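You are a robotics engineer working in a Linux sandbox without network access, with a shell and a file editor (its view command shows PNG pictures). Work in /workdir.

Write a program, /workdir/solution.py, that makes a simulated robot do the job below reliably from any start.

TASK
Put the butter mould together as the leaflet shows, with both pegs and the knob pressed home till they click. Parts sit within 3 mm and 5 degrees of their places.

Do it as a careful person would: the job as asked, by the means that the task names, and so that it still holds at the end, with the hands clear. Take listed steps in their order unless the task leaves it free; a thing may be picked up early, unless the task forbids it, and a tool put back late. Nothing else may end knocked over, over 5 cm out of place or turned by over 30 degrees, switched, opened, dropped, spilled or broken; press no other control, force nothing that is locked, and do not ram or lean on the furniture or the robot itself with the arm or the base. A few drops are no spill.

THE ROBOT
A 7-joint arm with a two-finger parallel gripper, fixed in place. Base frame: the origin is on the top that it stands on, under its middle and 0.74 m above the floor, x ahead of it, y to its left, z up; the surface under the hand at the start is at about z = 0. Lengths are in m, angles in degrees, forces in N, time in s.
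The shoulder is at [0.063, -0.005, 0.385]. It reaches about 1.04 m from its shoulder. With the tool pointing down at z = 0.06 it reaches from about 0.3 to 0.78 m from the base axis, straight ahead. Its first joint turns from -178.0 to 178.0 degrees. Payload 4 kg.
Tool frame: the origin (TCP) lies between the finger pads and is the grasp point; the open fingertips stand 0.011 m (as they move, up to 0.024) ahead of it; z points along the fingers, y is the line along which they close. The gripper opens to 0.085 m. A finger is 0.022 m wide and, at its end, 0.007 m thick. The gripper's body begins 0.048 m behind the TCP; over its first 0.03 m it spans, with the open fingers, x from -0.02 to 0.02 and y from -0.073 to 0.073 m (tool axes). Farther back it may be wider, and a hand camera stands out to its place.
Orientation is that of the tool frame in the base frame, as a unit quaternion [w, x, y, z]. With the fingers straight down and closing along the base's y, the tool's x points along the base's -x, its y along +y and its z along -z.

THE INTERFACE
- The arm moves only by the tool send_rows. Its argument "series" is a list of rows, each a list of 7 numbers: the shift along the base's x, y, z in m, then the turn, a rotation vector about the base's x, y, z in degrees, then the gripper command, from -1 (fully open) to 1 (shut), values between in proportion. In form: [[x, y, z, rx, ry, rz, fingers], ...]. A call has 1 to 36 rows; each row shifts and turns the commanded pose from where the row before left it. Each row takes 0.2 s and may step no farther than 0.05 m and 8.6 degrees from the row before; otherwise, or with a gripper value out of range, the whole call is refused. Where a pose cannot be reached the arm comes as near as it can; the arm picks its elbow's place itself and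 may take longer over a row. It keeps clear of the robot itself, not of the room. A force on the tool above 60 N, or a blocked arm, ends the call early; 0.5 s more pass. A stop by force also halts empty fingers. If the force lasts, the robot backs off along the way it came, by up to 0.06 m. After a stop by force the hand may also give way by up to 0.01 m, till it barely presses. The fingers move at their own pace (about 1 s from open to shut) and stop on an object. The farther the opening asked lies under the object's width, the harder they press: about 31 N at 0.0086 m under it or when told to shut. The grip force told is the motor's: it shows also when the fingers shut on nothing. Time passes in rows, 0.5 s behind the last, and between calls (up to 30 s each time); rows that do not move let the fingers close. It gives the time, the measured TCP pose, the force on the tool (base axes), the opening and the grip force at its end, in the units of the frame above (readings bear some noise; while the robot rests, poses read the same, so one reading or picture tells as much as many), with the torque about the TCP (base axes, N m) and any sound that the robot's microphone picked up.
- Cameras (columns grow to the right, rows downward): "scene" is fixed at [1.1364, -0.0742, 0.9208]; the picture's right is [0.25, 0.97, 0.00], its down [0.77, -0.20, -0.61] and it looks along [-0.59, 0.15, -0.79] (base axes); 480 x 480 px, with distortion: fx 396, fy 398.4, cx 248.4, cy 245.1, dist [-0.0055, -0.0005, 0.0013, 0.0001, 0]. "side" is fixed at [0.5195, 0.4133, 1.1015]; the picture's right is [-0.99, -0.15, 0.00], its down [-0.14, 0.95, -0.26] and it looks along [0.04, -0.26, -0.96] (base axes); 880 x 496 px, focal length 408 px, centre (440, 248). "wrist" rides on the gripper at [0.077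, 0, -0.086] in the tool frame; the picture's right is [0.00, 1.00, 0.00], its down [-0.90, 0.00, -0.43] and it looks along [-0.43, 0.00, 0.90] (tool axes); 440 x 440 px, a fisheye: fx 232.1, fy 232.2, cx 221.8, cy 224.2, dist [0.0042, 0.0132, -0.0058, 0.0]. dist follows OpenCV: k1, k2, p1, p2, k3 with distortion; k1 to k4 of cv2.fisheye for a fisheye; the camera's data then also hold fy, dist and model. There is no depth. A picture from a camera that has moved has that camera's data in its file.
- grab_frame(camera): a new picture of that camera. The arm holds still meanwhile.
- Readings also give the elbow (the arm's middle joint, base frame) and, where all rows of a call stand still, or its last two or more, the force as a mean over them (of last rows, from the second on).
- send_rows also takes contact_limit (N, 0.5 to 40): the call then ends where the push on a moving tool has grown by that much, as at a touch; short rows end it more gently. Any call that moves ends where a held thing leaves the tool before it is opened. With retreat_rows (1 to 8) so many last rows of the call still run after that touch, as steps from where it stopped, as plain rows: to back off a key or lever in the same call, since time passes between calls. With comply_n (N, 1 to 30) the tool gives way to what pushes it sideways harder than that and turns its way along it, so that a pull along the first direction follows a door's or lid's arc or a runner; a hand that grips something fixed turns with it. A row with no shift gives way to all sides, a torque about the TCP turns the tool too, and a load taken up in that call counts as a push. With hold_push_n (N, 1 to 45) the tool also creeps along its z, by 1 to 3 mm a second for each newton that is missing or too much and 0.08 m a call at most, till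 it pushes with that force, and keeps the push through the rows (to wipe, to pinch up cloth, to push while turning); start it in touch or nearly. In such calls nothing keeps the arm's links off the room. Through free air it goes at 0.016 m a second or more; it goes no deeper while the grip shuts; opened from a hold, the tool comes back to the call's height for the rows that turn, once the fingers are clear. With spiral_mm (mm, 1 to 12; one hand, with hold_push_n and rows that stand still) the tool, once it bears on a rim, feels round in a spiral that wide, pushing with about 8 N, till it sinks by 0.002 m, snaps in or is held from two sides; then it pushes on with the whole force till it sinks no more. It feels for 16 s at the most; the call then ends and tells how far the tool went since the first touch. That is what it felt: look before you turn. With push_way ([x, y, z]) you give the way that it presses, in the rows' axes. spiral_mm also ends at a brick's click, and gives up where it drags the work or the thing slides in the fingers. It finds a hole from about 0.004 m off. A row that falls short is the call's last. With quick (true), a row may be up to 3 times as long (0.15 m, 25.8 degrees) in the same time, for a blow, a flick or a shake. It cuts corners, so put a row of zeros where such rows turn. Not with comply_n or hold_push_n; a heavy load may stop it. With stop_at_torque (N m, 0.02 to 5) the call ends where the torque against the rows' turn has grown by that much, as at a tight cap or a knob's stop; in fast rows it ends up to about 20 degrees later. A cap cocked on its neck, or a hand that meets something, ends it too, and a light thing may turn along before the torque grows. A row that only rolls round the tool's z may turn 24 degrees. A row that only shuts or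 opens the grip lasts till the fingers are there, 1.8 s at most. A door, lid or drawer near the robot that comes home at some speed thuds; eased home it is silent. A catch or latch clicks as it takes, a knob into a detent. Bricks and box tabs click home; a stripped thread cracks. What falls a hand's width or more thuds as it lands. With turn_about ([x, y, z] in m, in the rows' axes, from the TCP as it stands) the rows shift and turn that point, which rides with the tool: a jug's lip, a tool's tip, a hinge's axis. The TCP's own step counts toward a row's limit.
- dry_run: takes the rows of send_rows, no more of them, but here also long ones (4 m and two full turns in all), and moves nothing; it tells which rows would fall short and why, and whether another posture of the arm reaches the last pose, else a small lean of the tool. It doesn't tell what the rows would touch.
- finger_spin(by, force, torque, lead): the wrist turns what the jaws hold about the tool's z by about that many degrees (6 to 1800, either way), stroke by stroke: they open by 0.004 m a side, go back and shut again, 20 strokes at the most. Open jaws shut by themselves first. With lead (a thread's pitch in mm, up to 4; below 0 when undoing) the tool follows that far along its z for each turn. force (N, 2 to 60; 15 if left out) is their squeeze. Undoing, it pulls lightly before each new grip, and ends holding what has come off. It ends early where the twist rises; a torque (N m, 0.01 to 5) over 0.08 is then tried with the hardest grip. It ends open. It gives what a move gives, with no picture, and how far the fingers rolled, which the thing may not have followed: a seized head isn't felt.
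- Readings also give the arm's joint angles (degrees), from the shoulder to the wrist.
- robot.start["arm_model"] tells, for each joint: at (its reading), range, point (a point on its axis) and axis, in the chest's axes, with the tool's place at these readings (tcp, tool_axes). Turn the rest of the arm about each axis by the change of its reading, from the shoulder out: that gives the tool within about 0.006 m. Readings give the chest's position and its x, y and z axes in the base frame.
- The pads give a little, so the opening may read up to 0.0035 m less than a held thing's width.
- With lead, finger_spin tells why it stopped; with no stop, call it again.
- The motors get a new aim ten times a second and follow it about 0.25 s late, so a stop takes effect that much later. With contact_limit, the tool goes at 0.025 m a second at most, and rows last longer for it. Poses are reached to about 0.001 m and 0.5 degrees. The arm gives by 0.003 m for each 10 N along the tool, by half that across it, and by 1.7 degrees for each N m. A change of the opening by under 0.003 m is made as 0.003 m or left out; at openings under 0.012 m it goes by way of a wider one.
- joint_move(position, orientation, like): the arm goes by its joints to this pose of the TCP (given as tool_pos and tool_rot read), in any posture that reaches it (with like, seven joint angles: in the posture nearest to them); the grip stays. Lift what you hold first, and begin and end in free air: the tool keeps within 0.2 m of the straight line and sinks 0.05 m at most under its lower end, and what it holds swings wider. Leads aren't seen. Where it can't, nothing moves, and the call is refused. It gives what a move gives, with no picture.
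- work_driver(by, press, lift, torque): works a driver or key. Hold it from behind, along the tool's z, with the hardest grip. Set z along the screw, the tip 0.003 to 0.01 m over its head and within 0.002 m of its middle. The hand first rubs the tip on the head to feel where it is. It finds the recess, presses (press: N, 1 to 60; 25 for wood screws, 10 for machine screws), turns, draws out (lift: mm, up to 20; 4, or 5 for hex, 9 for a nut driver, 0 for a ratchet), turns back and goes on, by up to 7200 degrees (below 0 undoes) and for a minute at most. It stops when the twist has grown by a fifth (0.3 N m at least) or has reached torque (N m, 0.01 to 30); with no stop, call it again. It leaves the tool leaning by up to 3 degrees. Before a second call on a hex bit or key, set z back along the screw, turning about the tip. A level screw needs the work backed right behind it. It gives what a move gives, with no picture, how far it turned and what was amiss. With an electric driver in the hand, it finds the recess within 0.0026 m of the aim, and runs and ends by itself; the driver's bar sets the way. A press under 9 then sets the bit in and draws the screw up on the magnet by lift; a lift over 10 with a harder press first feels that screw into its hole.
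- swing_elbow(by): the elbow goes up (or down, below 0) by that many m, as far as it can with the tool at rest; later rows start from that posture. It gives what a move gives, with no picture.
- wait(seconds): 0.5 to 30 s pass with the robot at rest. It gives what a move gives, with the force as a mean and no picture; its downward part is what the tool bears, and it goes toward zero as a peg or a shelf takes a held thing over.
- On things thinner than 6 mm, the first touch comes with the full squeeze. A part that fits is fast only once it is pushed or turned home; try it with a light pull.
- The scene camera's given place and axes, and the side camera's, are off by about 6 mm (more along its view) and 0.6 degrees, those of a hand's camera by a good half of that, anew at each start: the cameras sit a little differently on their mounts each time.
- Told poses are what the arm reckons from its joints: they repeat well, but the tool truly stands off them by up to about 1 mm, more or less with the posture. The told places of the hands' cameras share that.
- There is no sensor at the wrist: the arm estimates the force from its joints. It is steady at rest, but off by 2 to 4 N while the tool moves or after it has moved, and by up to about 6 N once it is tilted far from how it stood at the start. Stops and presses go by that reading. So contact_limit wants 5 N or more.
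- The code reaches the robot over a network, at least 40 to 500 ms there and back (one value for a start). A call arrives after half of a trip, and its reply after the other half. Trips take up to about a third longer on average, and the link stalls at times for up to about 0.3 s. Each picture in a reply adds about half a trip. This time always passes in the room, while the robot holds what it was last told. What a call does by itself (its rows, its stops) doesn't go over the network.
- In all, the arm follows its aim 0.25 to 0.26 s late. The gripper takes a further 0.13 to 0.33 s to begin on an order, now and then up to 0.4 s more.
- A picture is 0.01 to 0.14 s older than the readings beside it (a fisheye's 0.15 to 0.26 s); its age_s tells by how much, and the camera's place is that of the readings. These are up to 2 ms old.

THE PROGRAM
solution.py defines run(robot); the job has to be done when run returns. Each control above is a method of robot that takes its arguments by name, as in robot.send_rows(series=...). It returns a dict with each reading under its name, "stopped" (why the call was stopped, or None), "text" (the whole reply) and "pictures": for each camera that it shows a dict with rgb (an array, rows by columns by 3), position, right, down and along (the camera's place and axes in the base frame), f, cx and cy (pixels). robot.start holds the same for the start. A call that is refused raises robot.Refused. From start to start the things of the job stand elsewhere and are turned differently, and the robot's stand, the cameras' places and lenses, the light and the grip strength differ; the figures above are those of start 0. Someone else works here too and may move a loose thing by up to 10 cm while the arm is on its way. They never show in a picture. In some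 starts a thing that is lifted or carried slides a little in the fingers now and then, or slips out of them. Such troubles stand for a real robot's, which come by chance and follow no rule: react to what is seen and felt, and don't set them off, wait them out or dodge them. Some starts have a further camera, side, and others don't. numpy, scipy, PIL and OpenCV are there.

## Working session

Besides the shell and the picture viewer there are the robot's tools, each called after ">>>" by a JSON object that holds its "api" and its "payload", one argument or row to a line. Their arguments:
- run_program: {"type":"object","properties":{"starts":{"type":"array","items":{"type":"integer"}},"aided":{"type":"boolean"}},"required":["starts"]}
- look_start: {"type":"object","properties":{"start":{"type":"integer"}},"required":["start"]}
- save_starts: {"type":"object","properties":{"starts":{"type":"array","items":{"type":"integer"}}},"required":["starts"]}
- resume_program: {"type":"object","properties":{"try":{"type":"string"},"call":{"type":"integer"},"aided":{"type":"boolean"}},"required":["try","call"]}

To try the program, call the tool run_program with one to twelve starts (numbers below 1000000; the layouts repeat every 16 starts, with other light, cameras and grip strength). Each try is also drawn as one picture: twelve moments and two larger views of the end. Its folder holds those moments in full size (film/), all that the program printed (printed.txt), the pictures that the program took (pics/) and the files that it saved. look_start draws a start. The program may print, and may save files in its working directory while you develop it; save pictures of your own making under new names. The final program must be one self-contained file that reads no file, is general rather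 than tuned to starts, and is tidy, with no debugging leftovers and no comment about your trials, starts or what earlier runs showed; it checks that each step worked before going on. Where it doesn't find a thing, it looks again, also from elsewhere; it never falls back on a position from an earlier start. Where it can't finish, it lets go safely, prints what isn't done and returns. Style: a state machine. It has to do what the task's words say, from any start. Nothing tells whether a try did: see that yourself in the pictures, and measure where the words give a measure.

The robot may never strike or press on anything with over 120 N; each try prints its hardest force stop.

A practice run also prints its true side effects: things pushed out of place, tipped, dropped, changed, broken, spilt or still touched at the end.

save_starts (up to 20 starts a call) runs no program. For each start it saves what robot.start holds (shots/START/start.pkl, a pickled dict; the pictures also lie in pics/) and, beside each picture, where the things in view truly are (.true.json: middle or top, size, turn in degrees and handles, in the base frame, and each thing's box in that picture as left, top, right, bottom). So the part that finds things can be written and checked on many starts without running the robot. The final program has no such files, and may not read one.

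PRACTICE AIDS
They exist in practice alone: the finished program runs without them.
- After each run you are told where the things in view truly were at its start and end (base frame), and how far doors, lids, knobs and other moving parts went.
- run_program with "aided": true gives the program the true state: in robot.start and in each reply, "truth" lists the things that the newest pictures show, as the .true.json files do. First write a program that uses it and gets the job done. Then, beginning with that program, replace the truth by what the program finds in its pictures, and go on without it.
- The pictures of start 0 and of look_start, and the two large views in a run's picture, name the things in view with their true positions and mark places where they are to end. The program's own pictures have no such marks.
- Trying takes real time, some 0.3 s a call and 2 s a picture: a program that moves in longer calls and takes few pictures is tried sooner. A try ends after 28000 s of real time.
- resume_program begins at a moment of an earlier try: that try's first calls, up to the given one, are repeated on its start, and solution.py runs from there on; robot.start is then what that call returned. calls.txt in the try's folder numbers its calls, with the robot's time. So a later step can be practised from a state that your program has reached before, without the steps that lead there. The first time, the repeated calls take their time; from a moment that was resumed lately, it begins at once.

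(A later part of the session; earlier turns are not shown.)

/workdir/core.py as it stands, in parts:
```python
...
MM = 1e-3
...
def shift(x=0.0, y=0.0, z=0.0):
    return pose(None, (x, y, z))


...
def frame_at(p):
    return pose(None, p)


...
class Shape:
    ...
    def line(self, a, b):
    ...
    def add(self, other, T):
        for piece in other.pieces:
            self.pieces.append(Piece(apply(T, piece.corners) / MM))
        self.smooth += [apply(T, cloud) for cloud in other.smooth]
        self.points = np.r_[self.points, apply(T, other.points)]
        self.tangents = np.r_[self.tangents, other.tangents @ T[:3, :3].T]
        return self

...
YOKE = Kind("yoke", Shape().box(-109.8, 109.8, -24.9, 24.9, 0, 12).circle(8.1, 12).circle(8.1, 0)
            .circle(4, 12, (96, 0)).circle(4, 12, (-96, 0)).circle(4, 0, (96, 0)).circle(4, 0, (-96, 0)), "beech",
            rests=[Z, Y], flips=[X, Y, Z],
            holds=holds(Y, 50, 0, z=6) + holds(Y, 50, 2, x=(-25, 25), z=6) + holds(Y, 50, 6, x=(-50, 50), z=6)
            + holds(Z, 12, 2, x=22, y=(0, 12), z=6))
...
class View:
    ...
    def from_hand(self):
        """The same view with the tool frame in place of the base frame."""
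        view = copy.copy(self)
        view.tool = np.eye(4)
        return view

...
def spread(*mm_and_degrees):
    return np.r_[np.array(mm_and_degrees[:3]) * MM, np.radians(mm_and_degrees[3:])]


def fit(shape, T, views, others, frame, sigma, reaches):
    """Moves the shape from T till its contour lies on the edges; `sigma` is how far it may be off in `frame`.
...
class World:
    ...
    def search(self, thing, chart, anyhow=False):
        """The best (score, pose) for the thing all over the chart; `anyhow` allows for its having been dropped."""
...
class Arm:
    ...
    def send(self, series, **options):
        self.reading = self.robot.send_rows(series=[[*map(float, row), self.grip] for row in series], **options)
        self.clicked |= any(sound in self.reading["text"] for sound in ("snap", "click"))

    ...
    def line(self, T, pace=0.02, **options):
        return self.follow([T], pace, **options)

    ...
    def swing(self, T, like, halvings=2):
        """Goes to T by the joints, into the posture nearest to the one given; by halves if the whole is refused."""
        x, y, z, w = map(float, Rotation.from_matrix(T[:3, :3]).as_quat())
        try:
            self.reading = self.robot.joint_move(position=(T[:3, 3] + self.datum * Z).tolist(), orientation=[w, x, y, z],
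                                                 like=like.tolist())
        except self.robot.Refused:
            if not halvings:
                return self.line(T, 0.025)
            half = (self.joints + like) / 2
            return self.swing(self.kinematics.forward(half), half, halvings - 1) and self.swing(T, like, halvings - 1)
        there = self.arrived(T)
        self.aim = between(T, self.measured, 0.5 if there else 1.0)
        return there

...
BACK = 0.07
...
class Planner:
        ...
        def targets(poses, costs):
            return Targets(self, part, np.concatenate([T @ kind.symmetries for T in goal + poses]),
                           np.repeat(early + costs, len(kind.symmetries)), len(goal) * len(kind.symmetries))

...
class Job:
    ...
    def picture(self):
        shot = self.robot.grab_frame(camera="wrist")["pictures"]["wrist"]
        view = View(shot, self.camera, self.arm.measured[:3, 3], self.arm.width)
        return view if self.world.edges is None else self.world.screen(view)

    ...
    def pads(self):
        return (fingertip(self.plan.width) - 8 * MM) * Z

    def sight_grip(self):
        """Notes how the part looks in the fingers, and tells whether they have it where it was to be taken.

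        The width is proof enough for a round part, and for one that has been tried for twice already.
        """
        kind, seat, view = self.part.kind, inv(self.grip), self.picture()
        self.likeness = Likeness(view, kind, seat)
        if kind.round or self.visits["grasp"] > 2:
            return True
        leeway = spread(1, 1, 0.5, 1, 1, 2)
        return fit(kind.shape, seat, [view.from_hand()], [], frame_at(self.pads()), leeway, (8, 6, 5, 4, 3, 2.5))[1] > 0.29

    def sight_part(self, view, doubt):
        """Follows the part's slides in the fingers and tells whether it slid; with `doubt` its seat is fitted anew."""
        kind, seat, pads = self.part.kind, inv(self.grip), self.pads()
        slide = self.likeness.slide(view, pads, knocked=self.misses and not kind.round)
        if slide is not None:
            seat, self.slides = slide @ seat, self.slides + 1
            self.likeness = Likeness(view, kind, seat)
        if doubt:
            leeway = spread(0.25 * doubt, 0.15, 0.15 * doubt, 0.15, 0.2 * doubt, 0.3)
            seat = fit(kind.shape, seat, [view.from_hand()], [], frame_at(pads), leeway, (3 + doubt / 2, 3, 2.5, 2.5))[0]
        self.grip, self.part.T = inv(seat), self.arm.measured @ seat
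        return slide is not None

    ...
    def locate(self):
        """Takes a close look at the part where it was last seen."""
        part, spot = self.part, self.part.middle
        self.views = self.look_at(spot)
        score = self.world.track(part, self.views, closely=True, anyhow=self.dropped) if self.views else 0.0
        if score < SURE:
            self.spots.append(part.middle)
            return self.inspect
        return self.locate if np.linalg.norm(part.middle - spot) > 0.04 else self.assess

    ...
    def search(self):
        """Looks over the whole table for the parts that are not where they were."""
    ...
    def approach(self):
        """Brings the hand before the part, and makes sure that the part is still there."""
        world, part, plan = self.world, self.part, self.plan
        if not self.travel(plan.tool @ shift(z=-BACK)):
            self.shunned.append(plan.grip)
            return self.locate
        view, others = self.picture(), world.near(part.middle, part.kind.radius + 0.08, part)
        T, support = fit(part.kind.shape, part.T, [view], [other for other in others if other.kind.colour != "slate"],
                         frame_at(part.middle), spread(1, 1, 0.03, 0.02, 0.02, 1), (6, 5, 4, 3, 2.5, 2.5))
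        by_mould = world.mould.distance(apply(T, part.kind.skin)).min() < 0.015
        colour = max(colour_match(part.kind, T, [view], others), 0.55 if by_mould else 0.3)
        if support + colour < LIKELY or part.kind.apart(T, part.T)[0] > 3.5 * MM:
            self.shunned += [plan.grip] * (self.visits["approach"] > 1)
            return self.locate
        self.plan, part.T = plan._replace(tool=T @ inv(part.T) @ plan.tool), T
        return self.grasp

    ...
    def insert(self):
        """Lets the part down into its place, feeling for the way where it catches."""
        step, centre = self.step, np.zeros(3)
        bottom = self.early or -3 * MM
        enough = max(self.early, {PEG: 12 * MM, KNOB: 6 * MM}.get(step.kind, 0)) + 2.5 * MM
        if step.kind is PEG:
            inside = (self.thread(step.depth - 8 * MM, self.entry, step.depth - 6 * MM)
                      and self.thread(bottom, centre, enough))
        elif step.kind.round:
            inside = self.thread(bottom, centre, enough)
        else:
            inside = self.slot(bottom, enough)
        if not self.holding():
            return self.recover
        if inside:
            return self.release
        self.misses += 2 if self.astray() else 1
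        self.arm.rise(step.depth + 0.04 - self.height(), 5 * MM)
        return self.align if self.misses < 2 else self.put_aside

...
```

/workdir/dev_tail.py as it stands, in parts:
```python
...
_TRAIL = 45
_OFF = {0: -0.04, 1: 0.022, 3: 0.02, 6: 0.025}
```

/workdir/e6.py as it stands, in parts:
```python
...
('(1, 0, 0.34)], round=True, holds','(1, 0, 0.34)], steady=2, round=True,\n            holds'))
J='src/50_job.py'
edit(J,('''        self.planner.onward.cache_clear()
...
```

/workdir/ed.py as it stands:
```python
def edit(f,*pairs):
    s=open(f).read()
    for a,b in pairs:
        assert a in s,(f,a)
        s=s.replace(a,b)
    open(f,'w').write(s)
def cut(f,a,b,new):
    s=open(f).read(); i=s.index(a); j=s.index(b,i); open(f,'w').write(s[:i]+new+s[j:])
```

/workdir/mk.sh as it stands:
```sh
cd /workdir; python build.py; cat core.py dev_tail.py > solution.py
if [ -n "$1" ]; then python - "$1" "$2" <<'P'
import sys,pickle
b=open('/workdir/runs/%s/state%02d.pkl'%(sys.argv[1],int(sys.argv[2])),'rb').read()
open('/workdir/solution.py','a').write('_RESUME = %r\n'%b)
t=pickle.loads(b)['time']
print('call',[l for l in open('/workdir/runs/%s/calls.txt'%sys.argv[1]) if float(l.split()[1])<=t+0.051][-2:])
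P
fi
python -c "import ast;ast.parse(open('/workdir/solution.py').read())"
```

>>> {"api": "resume_program", "payload": {
  "try": "030_start211",
  "call": 461
}}

```text
start 211: the program ran to its end; ended at 1038 s after 6 calls; force stops 0; side effects: bm peg1 is still touched; picture: runs/031_start211/film.png
truly, at the start (base frame, m): butter mould base middle [0.539, 0.126, 0.045], turned 129.0 degrees; long side middle [0.66, -0.124, 0.04], turned 135.0 degrees; short end middle [0.737, -0.048, 0.037], turned 135.0 degrees; long side middle [0.699, -0.086, 0.04], turned 135.0 degrees; short end middle [0.775, -0.01, 0.037], turned 135.0 degrees; carved block middle [0.387, 0.278, 0.018], turned 135.0 degrees; plunger middle [0.299, 0.366, 0.052], turned 135.0 degrees; yoke middle [0.281, 0.26, 0.022], turned 135.0 degrees; stop collar middle [0.364, 0.402, 0.014], turned -121.0 degrees; yoke peg middle [0.429, 0.306, 0.017], turned -77.0 degrees; yoke peg middle [0.503, 0.373, 0.009], turned 75.0 degrees; plunger knob middle [0.251, 0.491, 0.015], turned 77.0 degrees; leaflet middle [0.472, -0.326, 0.133], turned 135.0 degrees; slotted board middle [0.718, -0.067, 0.009], turned 135.0 degrees
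truly, at the end (base frame, m): butter mould base middle [0.593, 0.166, 0.045], turned 130.0 degrees; long side middle [0.618, 0.186, 0.058], turned 130.0 degrees; short end middle [0.629, 0.123, 0.061], turned -140.0 degrees; long side middle [0.568, 0.145, 0.058], turned 130.0 degrees; short end middle [0.558, 0.209, 0.061], turned -140.0 degrees; carved block middle [0.593, 0.165, 0.036], turned 130.0 degrees; plunger middle [0.593, 0.166, 0.09], turned 130.0 degrees; yoke middle [0.594, 0.166, 0.096], turned 130.0 degrees; stop collar middle [0.364, 0.402, 0.014], turned -121.0 degrees; yoke peg middle [0.654, 0.092, 0.097], turned -162.0 degrees; yoke peg middle [0.531, 0.242, 0.237], turned 112.0 degrees; plunger knob middle [0.251, 0.491, 0.015], turned 77.0 degrees; butter board middle [0.343, 0.322, 0.013], turned 135.0 degrees
[ -12.4   58.9  -76.7  100.3 -115.7  -44.3  172.6] [0.5  0.36 0.25]
[0.52 0.26 0.25]
refused [55. 59.  0. 68. 48. 92. 43.] it found no way there; nothing moved
refused [ 21.3   58.95 -38.35  84.15 -33.85  23.85 107.8 ] it found no way there; nothing moved
moved [  4.45  58.92 -57.53  92.22 -74.78 -10.22 140.2 ] [  4.6  61.4 -59.2  90.9 -75.2 -12.3 142.6] None [0.57 0.53 0.27]
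refused [ 21.3   58.95 -38.35  84.15 -33.85  23.85 107.8 ] it found no way there; nothing moved
moved [55. 59.  0. 68. 48. 92. 43.] [55.2 59.1  0.7 67.7 47.5 91.9 43.5] None [0.52 0.26 0.25]
True [55.2 59.1  0.7 67.7 47.5 91.9 43.5]
```

```bash
cd /workdir; python - <<'E'
from ed import *
edit('src/50_job.py',
('''        leeway = spread(1, 1, 0.5, 1, 1, 2)
        return fit(kind.shape, seat, [view.from_hand()], [], frame_at(self.pads()), leeway, (8, 6, 5, 4, 3, 2.5))[1] > 0.29
''','''        _, support = fit(kind.shape, seat, [view.from_hand()], [], frame_at(self.pads()), spread(1, 1, 0.5, 1, 1, 2),
                         (8, 6, 5, 4, 3, 2.5))
        return support > (0.45 if kind is YOKE else 0.29)
'''),
('''        if slide is not None:
            seat, self.slides''','''        if slide is not None:
            print(f"The {kind.name} slid in the fingers.")
            seat, self.slides'''),
('''        self.shunned.append(plan.grip)
        arm.line(plan.tool @ shift(z=-BACK), 8 * MM)
''','''        print(f"The grip on the {self.part.kind.name} failed; looking at it again.")
        self.shunned.append(plan.grip)
        arm.line(plan.tool @ shift(z=-BACK), 8 * MM)
'''),
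('''        self.misses += 2 if''','''        print(f"The {step.kind.name} didn't go in; trying again.")
        self.misses += 2 if'''),
('''        self.spots.append(part.middle)
        self.grip, self.dropped, part.T = None, True, None
''','''        print(f"The {part.kind.name} left the fingers; looking for it.")
        self.spots.append(part.middle)
        self.grip, self.dropped, part.T = None, True, None
'''))
edit('dev_tail.py',("_OFF = {0: -0.04, 1: 0.022, 3: 0.02, 6: 0.025}","_OFF = {}"))
E
sh mk.sh; cp core.py solution.py; awk 'length>125{print FILENAME": "FNR": "length}' solution.py; python - <<'E'
import ast,re,collections
src=open('/workdir/solution.py').read(); t=ast.parse(src)
defs=set()
for n in ast.walk(t):
    if isinstance(n,(ast.FunctionDef,ast.ClassDef)): defs.add(n.name)
for n in t.body:
    if isinstance(n,ast.Assign):
        for x in ast.walk(n.targets[0]):
            if isinstance(x,ast.Name): defs.add(x.id)
    if isinstance(n,(ast.Import,ast.ImportFrom)):
        for a in n.names: defs.add(a.asname or a.name)
words=collections.Counter(re.findall(r'\w+',src))
print('unused',[d for d in defs if words[d]<2])
# unused locals
for f in ast.walk(t):
    if isinstance(f,ast.FunctionDef):
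        st={n.id for n in ast.walk(f) if isinstance(n,ast.Name) and isinstance(n.ctx,ast.Store)}|{a.arg for a in f.args.args}
        ld={n.id for n in ast.walk(f) if isinstance(n,ast.Name) and isinstance(n.ctx,ast.Load)}
        u=st-ld-{'_','self'}
        if u: print(f.name,u)
attrs=collections.Counter(n.attr for n in ast.walk(t) if isinstance(n,ast.Attribute) and isinstance(n.ctx,ast.Load))
print('attrs',{n.attr for n in ast.walk(t) if isinstance(n,ast.Attribute) and isinstance(n.ctx,ast.Store) and not attrs[n.attr]})
print([l for l in src.split('\n') if re.search(r'\btruth\b|open\(|pickle|trial|debug|\bstart \d',l)])
E
head -30 solution.py; sed -n '/^BLOCK = /,/^class View/p' solution.py
```

```text
unused []
attrs set()
[]
import collections
import copy
import functools
import itertools

import cv2
import numpy as np
from scipy import linalg, ndimage
from scipy.spatial import ConvexHull, cKDTree
from scipy.spatial.transform import Rotation

MM = 1e-3
X, Y, Z = np.eye(3)


# ---------------------------------------------------------------- poses (4 x 4 matrices)

def pose(R=None, p=(0, 0, 0)):
    T = np.eye(4)
    if R is not None:
        T[:3, :3] = R
    T[:3, 3] = p
    return T


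def turn(axis, degrees):
    return cv2.Rodrigues(np.radians(degrees) * np.asarray(axis, float))[0]


def spin(axis, degrees):
BLOCK = Kind("carved block", block_shape(), "carved", rests=[Z, -Z, X, Y], steady=3, flips=[Z],
             holds=holds(Y, 51, 0, z=14) + holds(Y, 51, 1, x=(-25, 25), z=14) + holds(Y, 51, 2, x=(-28, 28), z=(8.5, 18))
             + holds(Z, 20, 3, x=(-22, 22), y=(-8, 8), z=10))
LONG_SIDE = Kind("long side", wall_shape(74.6, 64, (49.4, 62.6), 34.5, True), "beech", rests=[Z, Y, X, -Z], steady=3,
                 flips=[Z], holds=holds(Y, 12, 0, z=50) + holds(Y, 12, 1, z=14) + holds(Y, 12, 2, x=(-35, 35), z=50)
                 + holds(Y, 12, 2, x=(-55, 55), z=20) + holds(Z, 64, 1, x=(-35, 0, 35), z=32)
                 + holds(Z, 64, 2, x=(-36, 36), y=(-5.5, 5.5), z=32))
SHORT_END = Kind("short end", wall_shape(51.5, 58, (25.3, 38.8), 28, False), "beech", rests=[Z, Y, X, -Z], steady=3,
                 flips=[Z], holds=holds(Y, 12, 0, z=46) + holds(Y, 12, 1, z=14) + holds(Y, 12, 2, x=(-36, -14, 14, 36), z=44)
                 + holds(Y, 12, 3, x=(-20, 20), z=16) + holds(Z, 58, 1, x=(-14, 0, 14), z=29)
                 + holds(Z, 58, 2, x=(-14, 14), y=(-5.5, 5.5), z=29))
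PLUNGER = Kind("plunger", Shape().box(-49.4, 49.4, -25.4, 25.4, 0, 10).lathe([(8, 10), (8, 75), (7, 76)])
               .lathe([(5, 76), (5, 86), (4, 87)]), "beech", rests=[Z, (0, 1, -0.27), (1, 0, -0.58)], steady=3, flips=[Z],
               holds=holds(X, 16, 0, z=62) + holds(Y, 16, 0, z=62) + holds(X, 16, 2, y=(-3, 0, 3), z=48)
               + holds(Y, 16, 2, z=48) + holds(Y, 51, 4, x=(-30, 30), z=5))
YOKE = Kind("yoke", Shape().box(-109.8, 109.8, -24.9, 24.9, 0, 12).circle(8.1, 12).circle(8.1, 0)
            .circle(4, 12, (96, 0)).circle(4, 12, (-96, 0)).circle(4, 0, (96, 0)).circle(4, 0, (-96, 0)), "beech",
            rests=[Z, Y], flips=[X, Y, Z],
            holds=holds(Y, 50, 0, z=6) + holds(Y, 50, 2, x=(-25, 25), z=6) + holds(Y, 50, 6, x=(-50, 50), z=6)
            + holds(Z, 12, 2, x=22, y=(0, 12), z=6))
PEG = Kind("peg", Shape(1.5).lathe([(2.6, 0), (4, 2.5), (4, 27.8)]).lathe([(9, 27.8), (9, 40.2), (6, 44.4)]).circle(6, 44.4),
           "walnut", rests=[X, Z, -Z], round=True,
           holds=holds(Y, 18, 0, z=34) + holds(Y, 8, 3, z=14) + holds(Z, 45, 2, z=22.2))
COLLAR = Kind("collar", Shape(2).tube(8.5, [(15.2, 0), (15.9, 0.7), (15.9, 11.3), (15.2, 12)]), "brass",
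              rests=[Z, (0.42, 0, 1), X], flips=[X], round=True, dyed=Shape().lathe([(15.9, 0), (15.9, 12)]),
              holds=holds(Y, 32, 0, z=6) + holds(Z, 12, 2, z=6))
KNOB = Kind("knob", Shape(2).lathe([(12.8, 0), (12.8, 12)])
            .lathe([(10.7, 1), (17.7, 14.3), (17.7, 23.6), (9.5, 28.6), (1, 29)]),
            "walnut", rests=[Z, X, -Z, (1, 0, 0.34)], steady=2, round=True,
            holds=holds(Y, 35.4, 0, z=18) + holds(Z, 29, 3, z=14.5))


class Step:
    """A step of the leaflet: a part, its place on the base (mm, degrees) and how far it slides down to it (mm).

    It may be let go any of `early` mm short of its place. A part that `clicks` is then pressed home.
    """

    def __init__(self, kind, place, depth, yaw=0, early=(0,), clicks=False):
        self.kind, self.depth, self.early, self.clicks = kind, depth * MM, np.array(early) * MM, clicks
        self.T = frame_at(np.array(place) * MM) @ spin(Z, yaw)


STEPS = [Step(BLOCK, (0, 0, 26), 6, early=(0, 1.5, 3)),
         Step(LONG_SIDE, (0, -32, 26), 18), Step(LONG_SIDE, (0, 32, 26), 18),
         Step(SHORT_END, (-56, 0, 32), 58, yaw=90), Step(SHORT_END, (56, 0, 32), 58, yaw=90),
         Step(PLUNGER, (0, 0, 46), 44),
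         Step(YOKE, (0, 0, 90), 43, early=(0, 5)),
         Step(PEG, (-96, 0, 74.2), 27.8, early=(0, 4, 8, 11, 14), clicks=True),
         Step(PEG, (96, 0, 74.2), 27.8, early=(0, 4, 8, 11, 14), clicks=True),
         Step(COLLAR, (0, 0, 102), 31, early=(0, 4, 8, 13)),
         Step(KNOB, (0, 0, 122), 11, clicks=True)]


# ---------------------------------------------------------------- the hand

SPAN = 0.0853


def fingertip(opening):
    """How far the fingertips stand ahead of the TCP."""
    return np.sqrt(0.0575 ** 2 - (0.037 - (SPAN - opening) / 2) ** 2) - 0.033


@functools.lru_cache(maxsize=None)
def hand(opening_mm):
    """The gripper in the tool frame: its shape, points all over it, its camera and wrist, and each point's berth."""
    u, t = opening_mm / 2, fingertip(opening_mm * MM) / MM
    outlines = [(11, [(u, t), (u + 7, t), (u + 7, t - 38), (u, t - 38)]),
                (14, [(u + 6, t - 12), (u + 13, t - 14), (u + 31, t - 45), (u + 31, t - 57), (u + 2, t - 51)]),
                (20, [(u + 1, t - 40), (u + 14, t - 40), (6, -80), (20, -84)]),
                (14, [(u + 17, t - 51), (u + 32, t - 51), (u / 4 + 60, -u / 2 - 72), (30, -92), (24, -75)])]
    shape = Shape()
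    for half, outline in outlines:
        for side in (-1, 1):
            shape.pieces.append(Piece([(x, side * y, z) for x in (-half, half) for y, z in outline]))
    shape.pieces.append(Piece([(x * a, y * b, z) for a, b, z in ((22, 40, -60), (38, 43, -95), (40, 43, -150))
                               for x in (-1, 1) for y in (-1, 1)]))
    sight = copy.deepcopy(shape)
    shape.lathe([(50, -330), (50, -150)]).solid(30, 115, -24, 24, -130, -72).solid(30, 88, -48, 48, -185, -135)
    skin = [piece.skin(spacing * MM) for piece, spacing in zip(shape.pieces, [3.5] * 2 + [7] * 2 + [14] * 5 + [22] * 3)]
    berth = np.repeat([0] * 2 + [1] * 2 + [3] * 4 + [6] + [10] * 3, [len(points) for points in skin]) * MM
    return sight, np.concatenate(skin), berth


# ---------------------------------------------------------------- pictures

def soft(x, width):
    return 1 / (1 + np.exp(np.clip(-x / width, -30, 30)))


def axes_of(picture):
    return Rotation.from_matrix(np.c_[picture["right"], picture["down"], picture["along"]]).as_matrix()


class Camera:
    """The hand's camera: its told place in the tool frame, how it sits off that, and the table's colour in it."""

    def __init__(self, picture, tool):
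        self.nominal = inv(tool) @ pose(axes_of(picture), picture["position"])
        self.table = None
        self.forget()

    def forget(self):
        """Goes back to the told seat. `doubt` is the seat's covariance; `margin` (px) is kept round the fingers."""
        self.mount, self.doubt, self.margin = np.eye(4), np.diag(spread(3, 3, 3, 0.35, 0.35, 0.35) ** 2), 12

    def learn_colour(self, views):
        rgb = np.concatenate([view.image[30:230:3, 80:360:3].reshape(-1, 3) for view in views])
        chroma = np.log((rgb[:, [0, 2]] + 6) / (rgb[:, [1]] + 6))
        counts, *edges = np.histogram2d(*chroma.T, bins=60, range=[(-0.9, -0.15), (-0.6, 0.3)], weights=rgb[:, 1])
        peak = np.unravel_index(ndimage.gaussian_filter(counts, 2).argmax(), counts.shape)
        near = np.linalg.norm(chroma - [edge[k] for edge, k in zip(edges, peak)], axis=1) < 0.1
        self.table = np.median(rgb[near], axis=0)


class View:
```

>>> {"api": "run_program", "payload": {
  "starts": [300,301,302,303,304,305,306,307,308,309]
}}

```text
start 300: the program ran to its end; ended at 1081 s after 569 calls; force stops 0; side effects: none; picture: runs/032_start300/film.png
truly, at the start (base frame, m): butter mould base middle [0.481, 0.127, 0.045], turned 135.0 degrees; long side middle [0.65, -0.09, 0.04], turned 128.0 degrees; short end middle [0.735, -0.023, 0.037], turned 128.0 degrees; long side middle [0.693, -0.057, 0.04], turned 128.0 degrees; short end middle [0.778, 0.01, 0.037], turned 128.0 degrees; carved block middle [0.378, 0.306, 0.018], turned 165.0 degrees; plunger middle [0.252, 0.562, 0.044], turned -158.0 degrees; yoke middle [0.245, 0.295, 0.022], turned 135.0 degrees; stop collar middle [0.374, 0.489, 0.006], turned 41.0 degrees; yoke peg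 middle [0.447, 0.394, 0.017], turned 18.0 degrees; yoke peg middle [0.406, 0.435, 0.011], turned -32.0 degrees; plunger knob middle [0.093, 0.393, 0.015], turned -80.0 degrees; butter board middle [0.308, 0.357, 0.013], turned 135.0 degrees; slotted board middle [0.714, -0.04, 0.009], turned 128.0 degrees
truly, at the end (base frame, m): butter mould base middle [0.481, 0.127, 0.045], turned 135.0 degrees; long side middle [0.504, 0.15, 0.058], turned 135.0 degrees; short end middle [0.521, 0.088, 0.061], turned 45.0 degrees; long side middle [0.458, 0.105, 0.058], turned 135.0 degrees; short end middle [0.441, 0.167, 0.061], turned -135.0 degrees; carved block middle [0.481, 0.127, 0.036], turned 135.0 degrees; plunger middle [0.481, 0.128, 0.09], turned 135.0 degrees; yoke middle [0.481, 0.128, 0.096], turned 135.0 degrees; stop collar middle [0.481, 0.129, 0.108], turned 44.0 degrees; yoke peg middle [0.413, 0.195, 0.097], turned 85.0 degrees; yoke peg middle [0.549, 0.059, 0.097], turned 177.0 degrees; plunger knob middle [0.481, 0.128, 0.137], turned -55.0 degrees; butter board middle [0.308, 0.357, 0.013], turned 135.0 degrees; slotted board middle [0.714, -0.04, 0.009], turned 128.0 degrees
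The short end left the fingers; looking for it.
The short end didn't go in; trying again.
The short end slid in the fingers.
The peg left the fingers; looking for it.
The butter mould is put together.

start 301: the program ran to its end; ended at 1416 s after 748 calls; force stops 0; side effects: none; picture: runs/032_start301/film.png
truly, at the start (base frame, m): butter mould base middle [0.428, 0.168, 0.045], turned 135.0 degrees; long side middle [0.587, -0.105, 0.04], turned 141.0 degrees; short end middle [0.654, -0.02, 0.037], turned 141.0 degrees; long side middle [0.62, -0.063, 0.04], turned 141.0 degrees; short end middle [0.688, 0.022, 0.037], turned 141.0 degrees; carved block middle [0.281, 0.313, 0.018], turned 135.0 degrees; plunger middle [0.193, 0.401, 0.052], turned 135.0 degrees; yoke middle [0.175, 0.295, 0.022], turned 135.0 degrees; stop collar middle [0.322, 0.473, 0.006], turned -142.0 degrees; yoke peg middle [0.296, 0.392, 0.017], turned 69.0 degrees; yoke peg middle [0.35, 0.4, 0.017], turned 139.0 degrees; plunger knob middle [0.155, 0.536, 0.015], turned -146.0 degrees; slotted board middle [0.637, -0.041, 0.009], turned 141.0 degrees; leaflet middle [0.294, -0.257, 0.133], turned 124.0 degrees
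truly, at the end (base frame, m): butter mould base middle [0.428, 0.168, 0.045], turned 135.0 degrees; long side middle [0.45, 0.191, 0.058], turned 135.0 degrees; short end middle [0.468, 0.128, 0.061], turned -135.0 degrees; long side middle [0.405, 0.145, 0.058], turned 135.0 degrees; short end middle [0.388, 0.207, 0.061], turned -135.0 degrees; carved block middle [0.428, 0.167, 0.036], turned 135.0 degrees; plunger middle [0.429, 0.168, 0.09], turned 135.0 degrees; yoke middle [0.428, 0.168, 0.096], turned 135.0 degrees; stop collar middle [0.429, 0.168, 0.108], turned -137.0 degrees; yoke peg middle [0.496, 0.1, 0.097], turned -61.0 degrees; yoke peg middle [0.36, 0.235, 0.097], turned 33.0 degrees; plunger knob middle [0.429, 0.168, 0.137], turned -179.0 degrees; butter board middle [0.237, 0.357, 0.013], turned 135.0 degrees; slotted board middle [0.637, -0.041, 0.009], turned 141.0 degrees
The carved block slid in the fingers.
The short end slid in the fingers.
The peg slid in the fingers.
The butter mould is put together.

start 302: the program ran to its end; ended at 1002 s after 502 calls; force stops 0; side effects: none; picture: runs/032_start302/film.png
truly, at the start (base frame, m): butter mould base middle [0.441, 0.099, 0.045], turned 53.0 degrees; long side middle [0.698, -0.118, 0.04], turned 128.0 degrees; short end middle [0.783, -0.052, 0.037], turned 128.0 degrees; long side middle [0.741, -0.085, 0.04], turned 128.0 degrees; short end middle [0.826, -0.018, 0.037], turned 128.0 degrees; carved block middle [0.387, 0.278, 0.018], turned 135.0 degrees; plunger middle [0.245, 0.416, 0.05], turned -40.0 degrees; yoke middle [0.281, 0.26, 0.022], turned 135.0 degrees; stop collar middle [0.516, 0.339, 0.01], turned -124.0 degrees; yoke peg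 middle [0.422, 0.449, 0.009], turned -25.0 degrees; yoke peg middle [0.425, 0.422, 0.011], turned 98.0 degrees; plunger knob middle [0.314, 0.524, 0.015], turned 6.0 degrees; butter board middle [0.343, 0.322, 0.013], turned 135.0 degrees; slotted board middle [0.762, -0.068, 0.009], turned 128.0 degrees
truly, at the end (base frame, m): butter mould base middle [0.441, 0.099, 0.045], turned 53.0 degrees; long side middle [0.467, 0.08, 0.058], turned 53.0 degrees; short end middle [0.409, 0.054, 0.061], turned 144.0 degrees; long side middle [0.416, 0.118, 0.058], turned 53.0 degrees; short end middle [0.475, 0.144, 0.061], turned -37.0 degrees; carved block middle [0.442, 0.099, 0.036], turned -127.0 degrees; plunger middle [0.441, 0.099, 0.09], turned -127.0 degrees; yoke middle [0.442, 0.099, 0.096], turned -127.0 degrees; stop collar middle [0.442, 0.099, 0.108], turned -144.0 degrees; yoke peg middle [0.498, 0.176, 0.097], turned -71.0 degrees; yoke peg middle [0.384, 0.022, 0.097], turned 95.0 degrees; plunger knob middle [0.441, 0.099, 0.137], turned -31.0 degrees; butter board middle [0.343, 0.322, 0.013], turned 135.0 degrees
The grip on the peg failed; looking at it again.
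The butter mould is put together.

start 303: the program ran to its end; ended at 1052 s after 569 calls; force stops 0; side effects: none; picture: runs/032_start303/film.png
truly, at the start (base frame, m): butter mould base middle [0.42, 0.132, 0.045], turned -134.0 degrees; long side middle [0.599, -0.165, 0.04], turned 140.0 degrees; short end middle [0.668, -0.082, 0.037], turned 140.0 degrees; long side middle [0.634, -0.124, 0.04], turned 140.0 degrees; short end middle [0.703, -0.041, 0.037], turned 140.0 degrees; carved block middle [0.287, 0.238, 0.018], turned 133.0 degrees; plunger middle [0.156, 0.468, 0.044], turned 29.0 degrees; yoke middle [0.18, 0.223, 0.022], turned 133.0 degrees; stop collar middle [0.336, 0.356, 0.014], turned 41.0 degrees; yoke peg middle [0.218, 0.291, 0.017], turned 132.0 degrees; yoke peg middle [0.258, 0.332, 0.017], turned 20.0 degrees; plunger knob middle [0.239, 0.479, 0.018], turned 41.0 degrees; butter board middle [0.244, 0.283, 0.013], turned 133.0 degrees
truly, at the end (base frame, m): butter mould base middle [0.42, 0.132, 0.045], turned -134.0 degrees; long side middle [0.443, 0.11, 0.058], turned -134.0 degrees; short end middle [0.38, 0.092, 0.061], turned 136.0 degrees; long side middle [0.396, 0.155, 0.058], turned -134.0 degrees; short end middle [0.459, 0.173, 0.061], turned 136.0 degrees; carved block middle [0.42, 0.132, 0.036], turned 46.0 degrees; plunger middle [0.419, 0.133, 0.09], turned 46.0 degrees; yoke middle [0.419, 0.133, 0.096], turned 46.0 degrees; stop collar middle [0.419, 0.134, 0.108], turned 40.0 degrees; yoke peg middle [0.353, 0.063, 0.097], turned 94.0 degrees; yoke peg middle [0.486, 0.201, 0.097], turned 105.0 degrees; plunger knob middle [0.419, 0.133, 0.137], turned 34.0 degrees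; butter board middle [0.244, 0.283, 0.013], turned 133.0 degrees; slotted board middle [0.651, -0.103, 0.009], turned 140.0 degrees
The short end didn't go in; trying again.
The peg slid in the fingers.
The peg didn't go in; trying again.
The knob slid in the fingers.
The butter mould is put together.

start 304: the program ran to its end; ended at 955 s after 546 calls; force stops 0; side effects: none; picture: runs/032_start304/film.png
truly, at the start (base frame, m): butter mould base middle [0.516, 0.092, 0.045], turned 135.0 degrees; long side middle [0.676, -0.13, 0.04], turned 134.0 degrees; short end middle [0.753, -0.055, 0.037], turned 134.0 degrees; long side middle [0.714, -0.093, 0.04], turned 134.0 degrees; short end middle [0.792, -0.017, 0.037], turned 134.0 degrees; carved block middle [0.407, 0.252, 0.018], turned -30.0 degrees; plunger middle [0.299, 0.366, 0.052], turned 135.0 degrees; yoke middle [0.281, 0.26, 0.022], turned 135.0 degrees; stop collar middle [0.471, 0.376, 0.011], turned -61.0 degrees; yoke peg middle [0.467, 0.318, 0.031], turned 135.0 degrees; yoke peg middle [0.422, 0.432, 0.009], turned -46.0 degrees; plunger knob middle [0.311, 0.436, 0.023], turned -40.0 degrees; butter board middle [0.343, 0.322, 0.013], turned 135.0 degrees
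truly, at the end (base frame, m): butter mould base middle [0.516, 0.092, 0.045], turned 135.0 degrees; long side middle [0.539, 0.115, 0.058], turned 135.0 degrees; short end middle [0.556, 0.052, 0.061], turned 45.0 degrees; long side middle [0.494, 0.069, 0.058], turned 135.0 degrees; short end middle [0.476, 0.131, 0.061], turned -135.0 degrees; carved block middle [0.517, 0.092, 0.036], turned -45.0 degrees; plunger middle [0.517, 0.092, 0.09], turned 135.0 degrees; yoke middle [0.517, 0.092, 0.096], turned 135.0 degrees; stop collar middle [0.517, 0.092, 0.108], turned -90.0 degrees; yoke peg middle [0.584, 0.024, 0.097], turned 121.0 degrees; yoke peg middle [0.448, 0.16, 0.097], turned 56.0 degrees; plunger knob middle [0.517, 0.092, 0.137], turned -39.0 degrees; slotted board middle [0.734, -0.074, 0.009], turned 134.0 degrees; butter board middle [0.343, 0.322, 0.013], turned 135.0 degrees
The long side didn't go in; trying again.
The long side slid in the fingers.
The long side didn't go in; trying again.
The butter mould is put together.

start 305: the program ran to its end; ended at 1130 s after 537 calls; force stops 0; side effects: none; picture: runs/032_start305/film.png
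truly, at the start (base frame, m): butter mould base middle [0.524, 0.105, 0.045], turned 138.0 degrees; long side middle [0.684, -0.12, 0.04], turned 135.0 degrees; short end middle [0.761, -0.044, 0.037], turned 135.0 degrees; long side middle [0.722, -0.082, 0.04], turned 135.0 degrees; short end middle [0.799, -0.006, 0.037], turned 135.0 degrees; carved block middle [0.41, 0.296, 0.018], turned 147.0 degrees; plunger middle [0.267, 0.439, 0.05], turned -37.0 degrees; yoke middle [0.281, 0.26, 0.022], turned 135.0 degrees; stop collar middle [0.354, 0.378, 0.014], turned -114.0 degrees; yoke peg middle [0.443, 0.458, 0.009], turned -146.0 degrees; yoke peg middle [0.485, 0.347, 0.017], turned -2.0 degrees; plunger knob middle [0.362, 0.495, 0.015], turned -65.0 degrees; butter board middle [0.343, 0.322, 0.013], turned 135.0 degrees
truly, at the end (base frame, m): butter mould base middle [0.524, 0.105, 0.045], turned 138.0 degrees; long side middle [0.546, 0.129, 0.058], turned 138.0 degrees; short end middle [0.566, 0.068, 0.061], turned 48.0 degrees; long side middle [0.503, 0.081, 0.058], turned 138.0 degrees; short end middle [0.482, 0.143, 0.061], turned 48.0 degrees; carved block middle [0.524, 0.105, 0.036], turned 138.0 degrees; plunger middle [0.525, 0.106, 0.09], turned -42.0 degrees; yoke middle [0.525, 0.106, 0.096], turned 138.0 degrees; stop collar middle [0.525, 0.106, 0.108], turned -114.0 degrees; yoke peg middle [0.452, 0.169, 0.097], turned -143.0 degrees; yoke peg middle [0.596, 0.041, 0.097], turned -101.0 degrees; plunger knob middle [0.525, 0.106, 0.137], turned -66.0 degrees; slotted board middle [0.741, -0.063, 0.009], turned 135.0 degrees; butter board middle [0.343, 0.322, 0.013], turned 135.0 degrees
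The long side left the fingers; looking for it.
The yoke slid in the fingers.
The peg slid in the fingers.
The butter mould is put together.

start 306: the program ran to its end; ended at 1007 s after 513 calls; force stops 0; side effects: none; picture: runs/032_start306/film.png
truly, at the start (base frame, m): butter mould base middle [0.516, 0.021, 0.045], turned 135.0 degrees; long side middle [0.697, -0.213, 0.04], turned 141.0 degrees; short end middle [0.765, -0.129, 0.037], turned 141.0 degrees; long side middle [0.731, -0.171, 0.04], turned 141.0 degrees; short end middle [0.798, -0.087, 0.037], turned 141.0 degrees; carved block middle [0.402, 0.199, 0.018], turned -127.0 degrees; plunger middle [0.158, 0.319, 0.044], turned 130.0 degrees; yoke middle [0.281, 0.189, 0.022], turned 135.0 degrees; stop collar middle [0.331, 0.24, 0.014], turned -78.0 degrees; yoke peg middle [0.434, 0.351, 0.011], turned 56.0 degrees; yoke peg middle [0.481, 0.27, 0.017], turned 140.0 degrees; plunger knob middle [0.314, 0.428, 0.015], turned 117.0 degrees; butter board middle [0.343, 0.251, 0.013], turned 135.0 degrees
truly, at the end (base frame, m): butter mould base middle [0.516, 0.021, 0.045], turned 135.0 degrees; long side middle [0.539, 0.044, 0.058], turned 135.0 degrees; short end middle [0.556, -0.018, 0.061], turned -134.0 degrees; long side middle [0.494, -0.002, 0.058], turned 135.0 degrees; short end middle [0.476, 0.061, 0.061], turned -134.0 degrees; carved block middle [0.516, 0.021, 0.036], turned -45.0 degrees; plunger middle [0.516, 0.021, 0.09], turned 135.0 degrees; yoke middle [0.516, 0.021, 0.096], turned 135.0 degrees; stop collar middle [0.516, 0.021, 0.108], turned -79.0 degrees; yoke peg middle [0.448, 0.089, 0.097], turned 62.0 degrees; yoke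 peg middle [0.584, -0.047, 0.097], turned 132.0 degrees; plunger knob middle [0.516, 0.021, 0.137], turned 111.0 degrees; butter board middle [0.343, 0.251, 0.013], turned 135.0 degrees; slotted board middle [0.748, -0.15, 0.009], turned 141.0 degrees
The butter mould is put together.

start 307: the program ran to its end; ended at 1733 s after 1081 calls; force stops 0; side effects: bm knob on the floor; picture: runs/032_start307/film.png
truly, at the start (base frame, m): butter mould base middle [0.539, 0.126, 0.045], turned 129.0 degrees; long side middle [0.66, -0.124, 0.04], turned 135.0 degrees; short end middle [0.737, -0.048, 0.037], turned 135.0 degrees; long side middle [0.699, -0.086, 0.04], turned 135.0 degrees; short end middle [0.775, -0.01, 0.037], turned 135.0 degrees; carved block middle [0.387, 0.278, 0.018], turned 135.0 degrees; plunger middle [0.299, 0.366, 0.052], turned 135.0 degrees; yoke middle [0.281, 0.26, 0.022], turned 135.0 degrees; stop collar middle [0.364, 0.402, 0.014], turned -121.0 degrees; yoke peg middle [0.429, 0.306, 0.017], turned -77.0 degrees; yoke peg middle [0.503, 0.373, 0.009], turned 75.0 degrees; plunger knob middle [0.251, 0.491, 0.015], turned 77.0 degrees; butter board middle [0.343, 0.322, 0.013], turned 135.0 degrees
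truly, at the end (base frame, m): butter mould base middle [0.539, 0.126, 0.045], turned 129.0 degrees; long side middle [0.564, 0.146, 0.058], turned 129.0 degrees; short end middle [0.575, 0.083, 0.061], turned -141.0 degrees; long side middle [0.515, 0.105, 0.058], turned 129.0 degrees; short end middle [0.504, 0.169, 0.061], turned -141.0 degrees; carved block middle [0.539, 0.126, 0.036], turned 129.0 degrees; plunger middle [0.54, 0.125, 0.09], turned 129.0 degrees; yoke middle [0.54, 0.126, 0.096], turned 129.0 degrees; stop collar middle [0.539, 0.126, 0.108], turned -127.0 degrees; yoke peg middle [0.6, 0.052, 0.097], turned -99.0 degrees; yoke peg middle [0.478, 0.2, 0.097], turned 100.0 degrees; plunger knob middle [-0.897, -0.16, -0.722], turned 55.0 degrees
The short end slid in the fingers.
The knob left the fingers; looking for it.
Not done: knob

start 308: the program ran to its end; ended at 1117 s after 544 calls; force stops 0; side effects: none; picture: runs/032_start308/film.png
truly, at the start (base frame, m): butter mould base middle [0.468, 0.122, 0.045], turned -134.0 degrees; long side middle [0.651, -0.141, 0.04], turned 132.0 degrees; short end middle [0.731, -0.069, 0.037], turned 132.0 degrees; long side middle [0.691, -0.105, 0.04], turned 132.0 degrees; short end middle [0.771, -0.033, 0.037], turned 132.0 degrees; carved block middle [0.385, 0.255, 0.018], turned 130.0 degrees; plunger middle [0.264, 0.33, 0.052], turned 135.0 degrees; yoke middle [0.245, 0.224, 0.022], turned 135.0 degrees; stop collar middle [0.402, 0.397, 0.006], turned 128.0 degrees; yoke peg middle [0.474, 0.317, 0.009], turned 144.0 degrees; yoke peg middle [0.396, 0.318, 0.031], turned 135.0 degrees; plunger knob middle [0.206, 0.444, 0.015], turned 48.0 degrees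; butter board middle [0.308, 0.286, 0.013], turned 135.0 degrees
truly, at the end (base frame, m): butter mould base middle [0.468, 0.122, 0.045], turned -134.0 degrees; long side middle [0.491, 0.1, 0.058], turned -134.0 degrees; short end middle [0.429, 0.082, 0.061], turned 136.0 degrees; long side middle [0.445, 0.144, 0.058], turned -135.0 degrees; short end middle [0.507, 0.162, 0.061], turned 136.0 degrees; carved block middle [0.468, 0.122, 0.036], turned -134.0 degrees; plunger middle [0.467, 0.122, 0.09], turned 45.0 degrees; yoke middle [0.468, 0.122, 0.096], turned 45.0 degrees; stop collar middle [0.468, 0.122, 0.108], turned 136.0 degrees; yoke peg middle [0.535, 0.19, 0.097], turned -62.0 degrees; yoke peg middle [0.4, 0.053, 0.097], turned 135.0 degrees; plunger knob middle [0.467, 0.122, 0.137], turned 45.0 degrees; butter board middle [0.308, 0.286, 0.013], turned 135.0 degrees; slotted board middle [0.711, -0.087, 0.009], turned 132.0 degrees
The knob left the fingers; looking for it.
The butter mould is put together.

start 309: the program ran to its end; ended at 1140 s after 572 calls; force stops 0; side effects: none; picture: runs/032_start309/film.png
truly, at the start (base frame, m): butter mould base middle [0.553, 0.064, 0.045], turned 135.0 degrees; long side middle [0.713, -0.16, 0.04], turned 135.0 degrees; short end middle [0.789, -0.083, 0.037], turned 135.0 degrees; long side middle [0.751, -0.121, 0.04], turned 135.0 degrees; short end middle [0.827, -0.045, 0.037], turned 135.0 degrees; carved block middle [0.422, 0.243, 0.018], turned 135.0 degrees; plunger middle [0.334, 0.33, 0.052], turned 135.0 degrees; yoke middle [0.316, 0.224, 0.022], turned 135.0 degrees; stop collar middle [0.524, 0.345, 0.006], turned 180.0 degrees; yoke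 peg middle [0.502, 0.283, 0.031], turned 135.0 degrees; yoke peg middle [0.452, 0.416, 0.009], turned -95.0 degrees; plunger knob middle [0.3, 0.445, 0.015], turned 110.0 degrees; leaflet middle [0.411, -0.326, 0.133], turned 150.0 degrees; slotted board middle [0.77, -0.102, 0.009], turned 135.0 degrees
truly, at the end (base frame, m): butter mould base middle [0.553, 0.064, 0.045], turned 135.0 degrees; long side middle [0.576, 0.087, 0.058], turned 135.0 degrees; short end middle [0.593, 0.025, 0.061], turned -135.0 degrees; long side middle [0.531, 0.041, 0.058], turned 135.0 degrees; short end middle [0.514, 0.104, 0.061], turned 45.0 degrees; carved block middle [0.553, 0.064, 0.036], turned 135.0 degrees; plunger middle [0.553, 0.064, 0.09], turned 135.0 degrees; yoke middle [0.553, 0.064, 0.096], turned 135.0 degrees; stop collar middle [0.553, 0.064, 0.108], turned 180.0 degrees; yoke peg middle [0.621, -0.004, 0.097], turned 127.0 degrees; yoke peg middle [0.485, 0.132, 0.097], turned 108.0 degrees; plunger knob middle [0.553, 0.064, 0.137], turned 65.0 degrees; slotted board middle [0.771, -0.102, 0.009], turned 135.0 degrees; butter board middle [0.378, 0.286, 0.013], turned 135.0 degrees
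The grip on the carved block failed; looking at it again.
The butter mould is put together.
```

```bash
cd /workdir; ls runs/032_start307 runs/032_start307/film; awk '$2>790 && $2<960' runs/032_start307/calls.txt | tr '\n' ';' | sed 's/ s / /g; s/send_rows/R/g; s/grab_frame/PIC/g; s/joint_move/J/g' | head -c 2500; ls runs/032_start307/pics | grep wrist.png | wc -l
```

```text
runs/032_start307:
calls.txt
film
film.png
pics
printed.txt
solution.py

runs/032_start307/film:
00_0s.png
01_61s.png
02_113s.png
03_160s.png
04_258s.png
05_370s.png
06_580s.png
07_802s.png
08_1025s.png
09_1211s.png
10_1491s.png
11_1733s.png
461 791.1 R;462 792.3 R;463 796.2 R;464 797.8 R;465 797.8 PIC;466 800.2 R;467 802.3 R;468 802.3 PIC;469 804.5 R;470 805.3 R;471 807.4 R;472 809.4 R;473 814.5 J;474 816.4 R;475 816.5 PIC;476 817.5 R;477 819.5 R;478 819.6 PIC;479 820.6 R;480 822.2 R;481 822.2 PIC;482 823.9 R;483 824.0 PIC;484 826.1 R;485 826.2 PIC;486 827.9 R;487 828.0 PIC;488 840.6 R;489 844.0 J;490 847.3 J;491 848.3 R;492 848.3 PIC;493 850.1 J;494 851.1 R;495 851.1 PIC;496 852.9 J;497 854.0 R;498 854.1 PIC;499 856.1 J;500 857.0 R;501 857.1 PIC;502 859.0 J;503 860.0 R;504 860.1 PIC;505 862.4 R;506 862.4 PIC;507 864.7 R;508 864.8 PIC;509 870.1 J;510 872.0 R;511 872.1 PIC;512 873.2 R;513 874.9 R;514 875.0 PIC;515 876.1 R;516 877.9 R;517 877.9 PIC;518 879.8 R;519 879.8 PIC;520 881.7 R;521 881.8 PIC;522 882.9 R;523 884.2 R;524 884.3 PIC;525 898.0 R;526 900.8 J;527 901.8 R;528 901.8 PIC;529 903.6 J;530 904.5 R;531 904.6 PIC;532 907.1 J;533 909.0 R;534 909.1 PIC;535 911.2 J;536 912.2 R;537 912.2 PIC;538 914.2 J;539 915.2 R;540 915.2 PIC;541 917.1 J;542 918.0 R;543 918.1 PIC;544 919.3 J;545 920.5 R;546 921.8 R;547 923.0 R;548 923.9 R;549 924.0 PIC;550 929.4 J;551 931.3 R;552 931.4 PIC;553 932.5 R;554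 934.0 R;555 934.1 PIC;556 935.2 R;557 937.1 R;558 937.2 PIC;559 938.3 R;560 940.1 R;561 940.1 PIC;562 941.8 R;563 941.9 PIC;564 944.0 R;565 944.0 PIC;313
```

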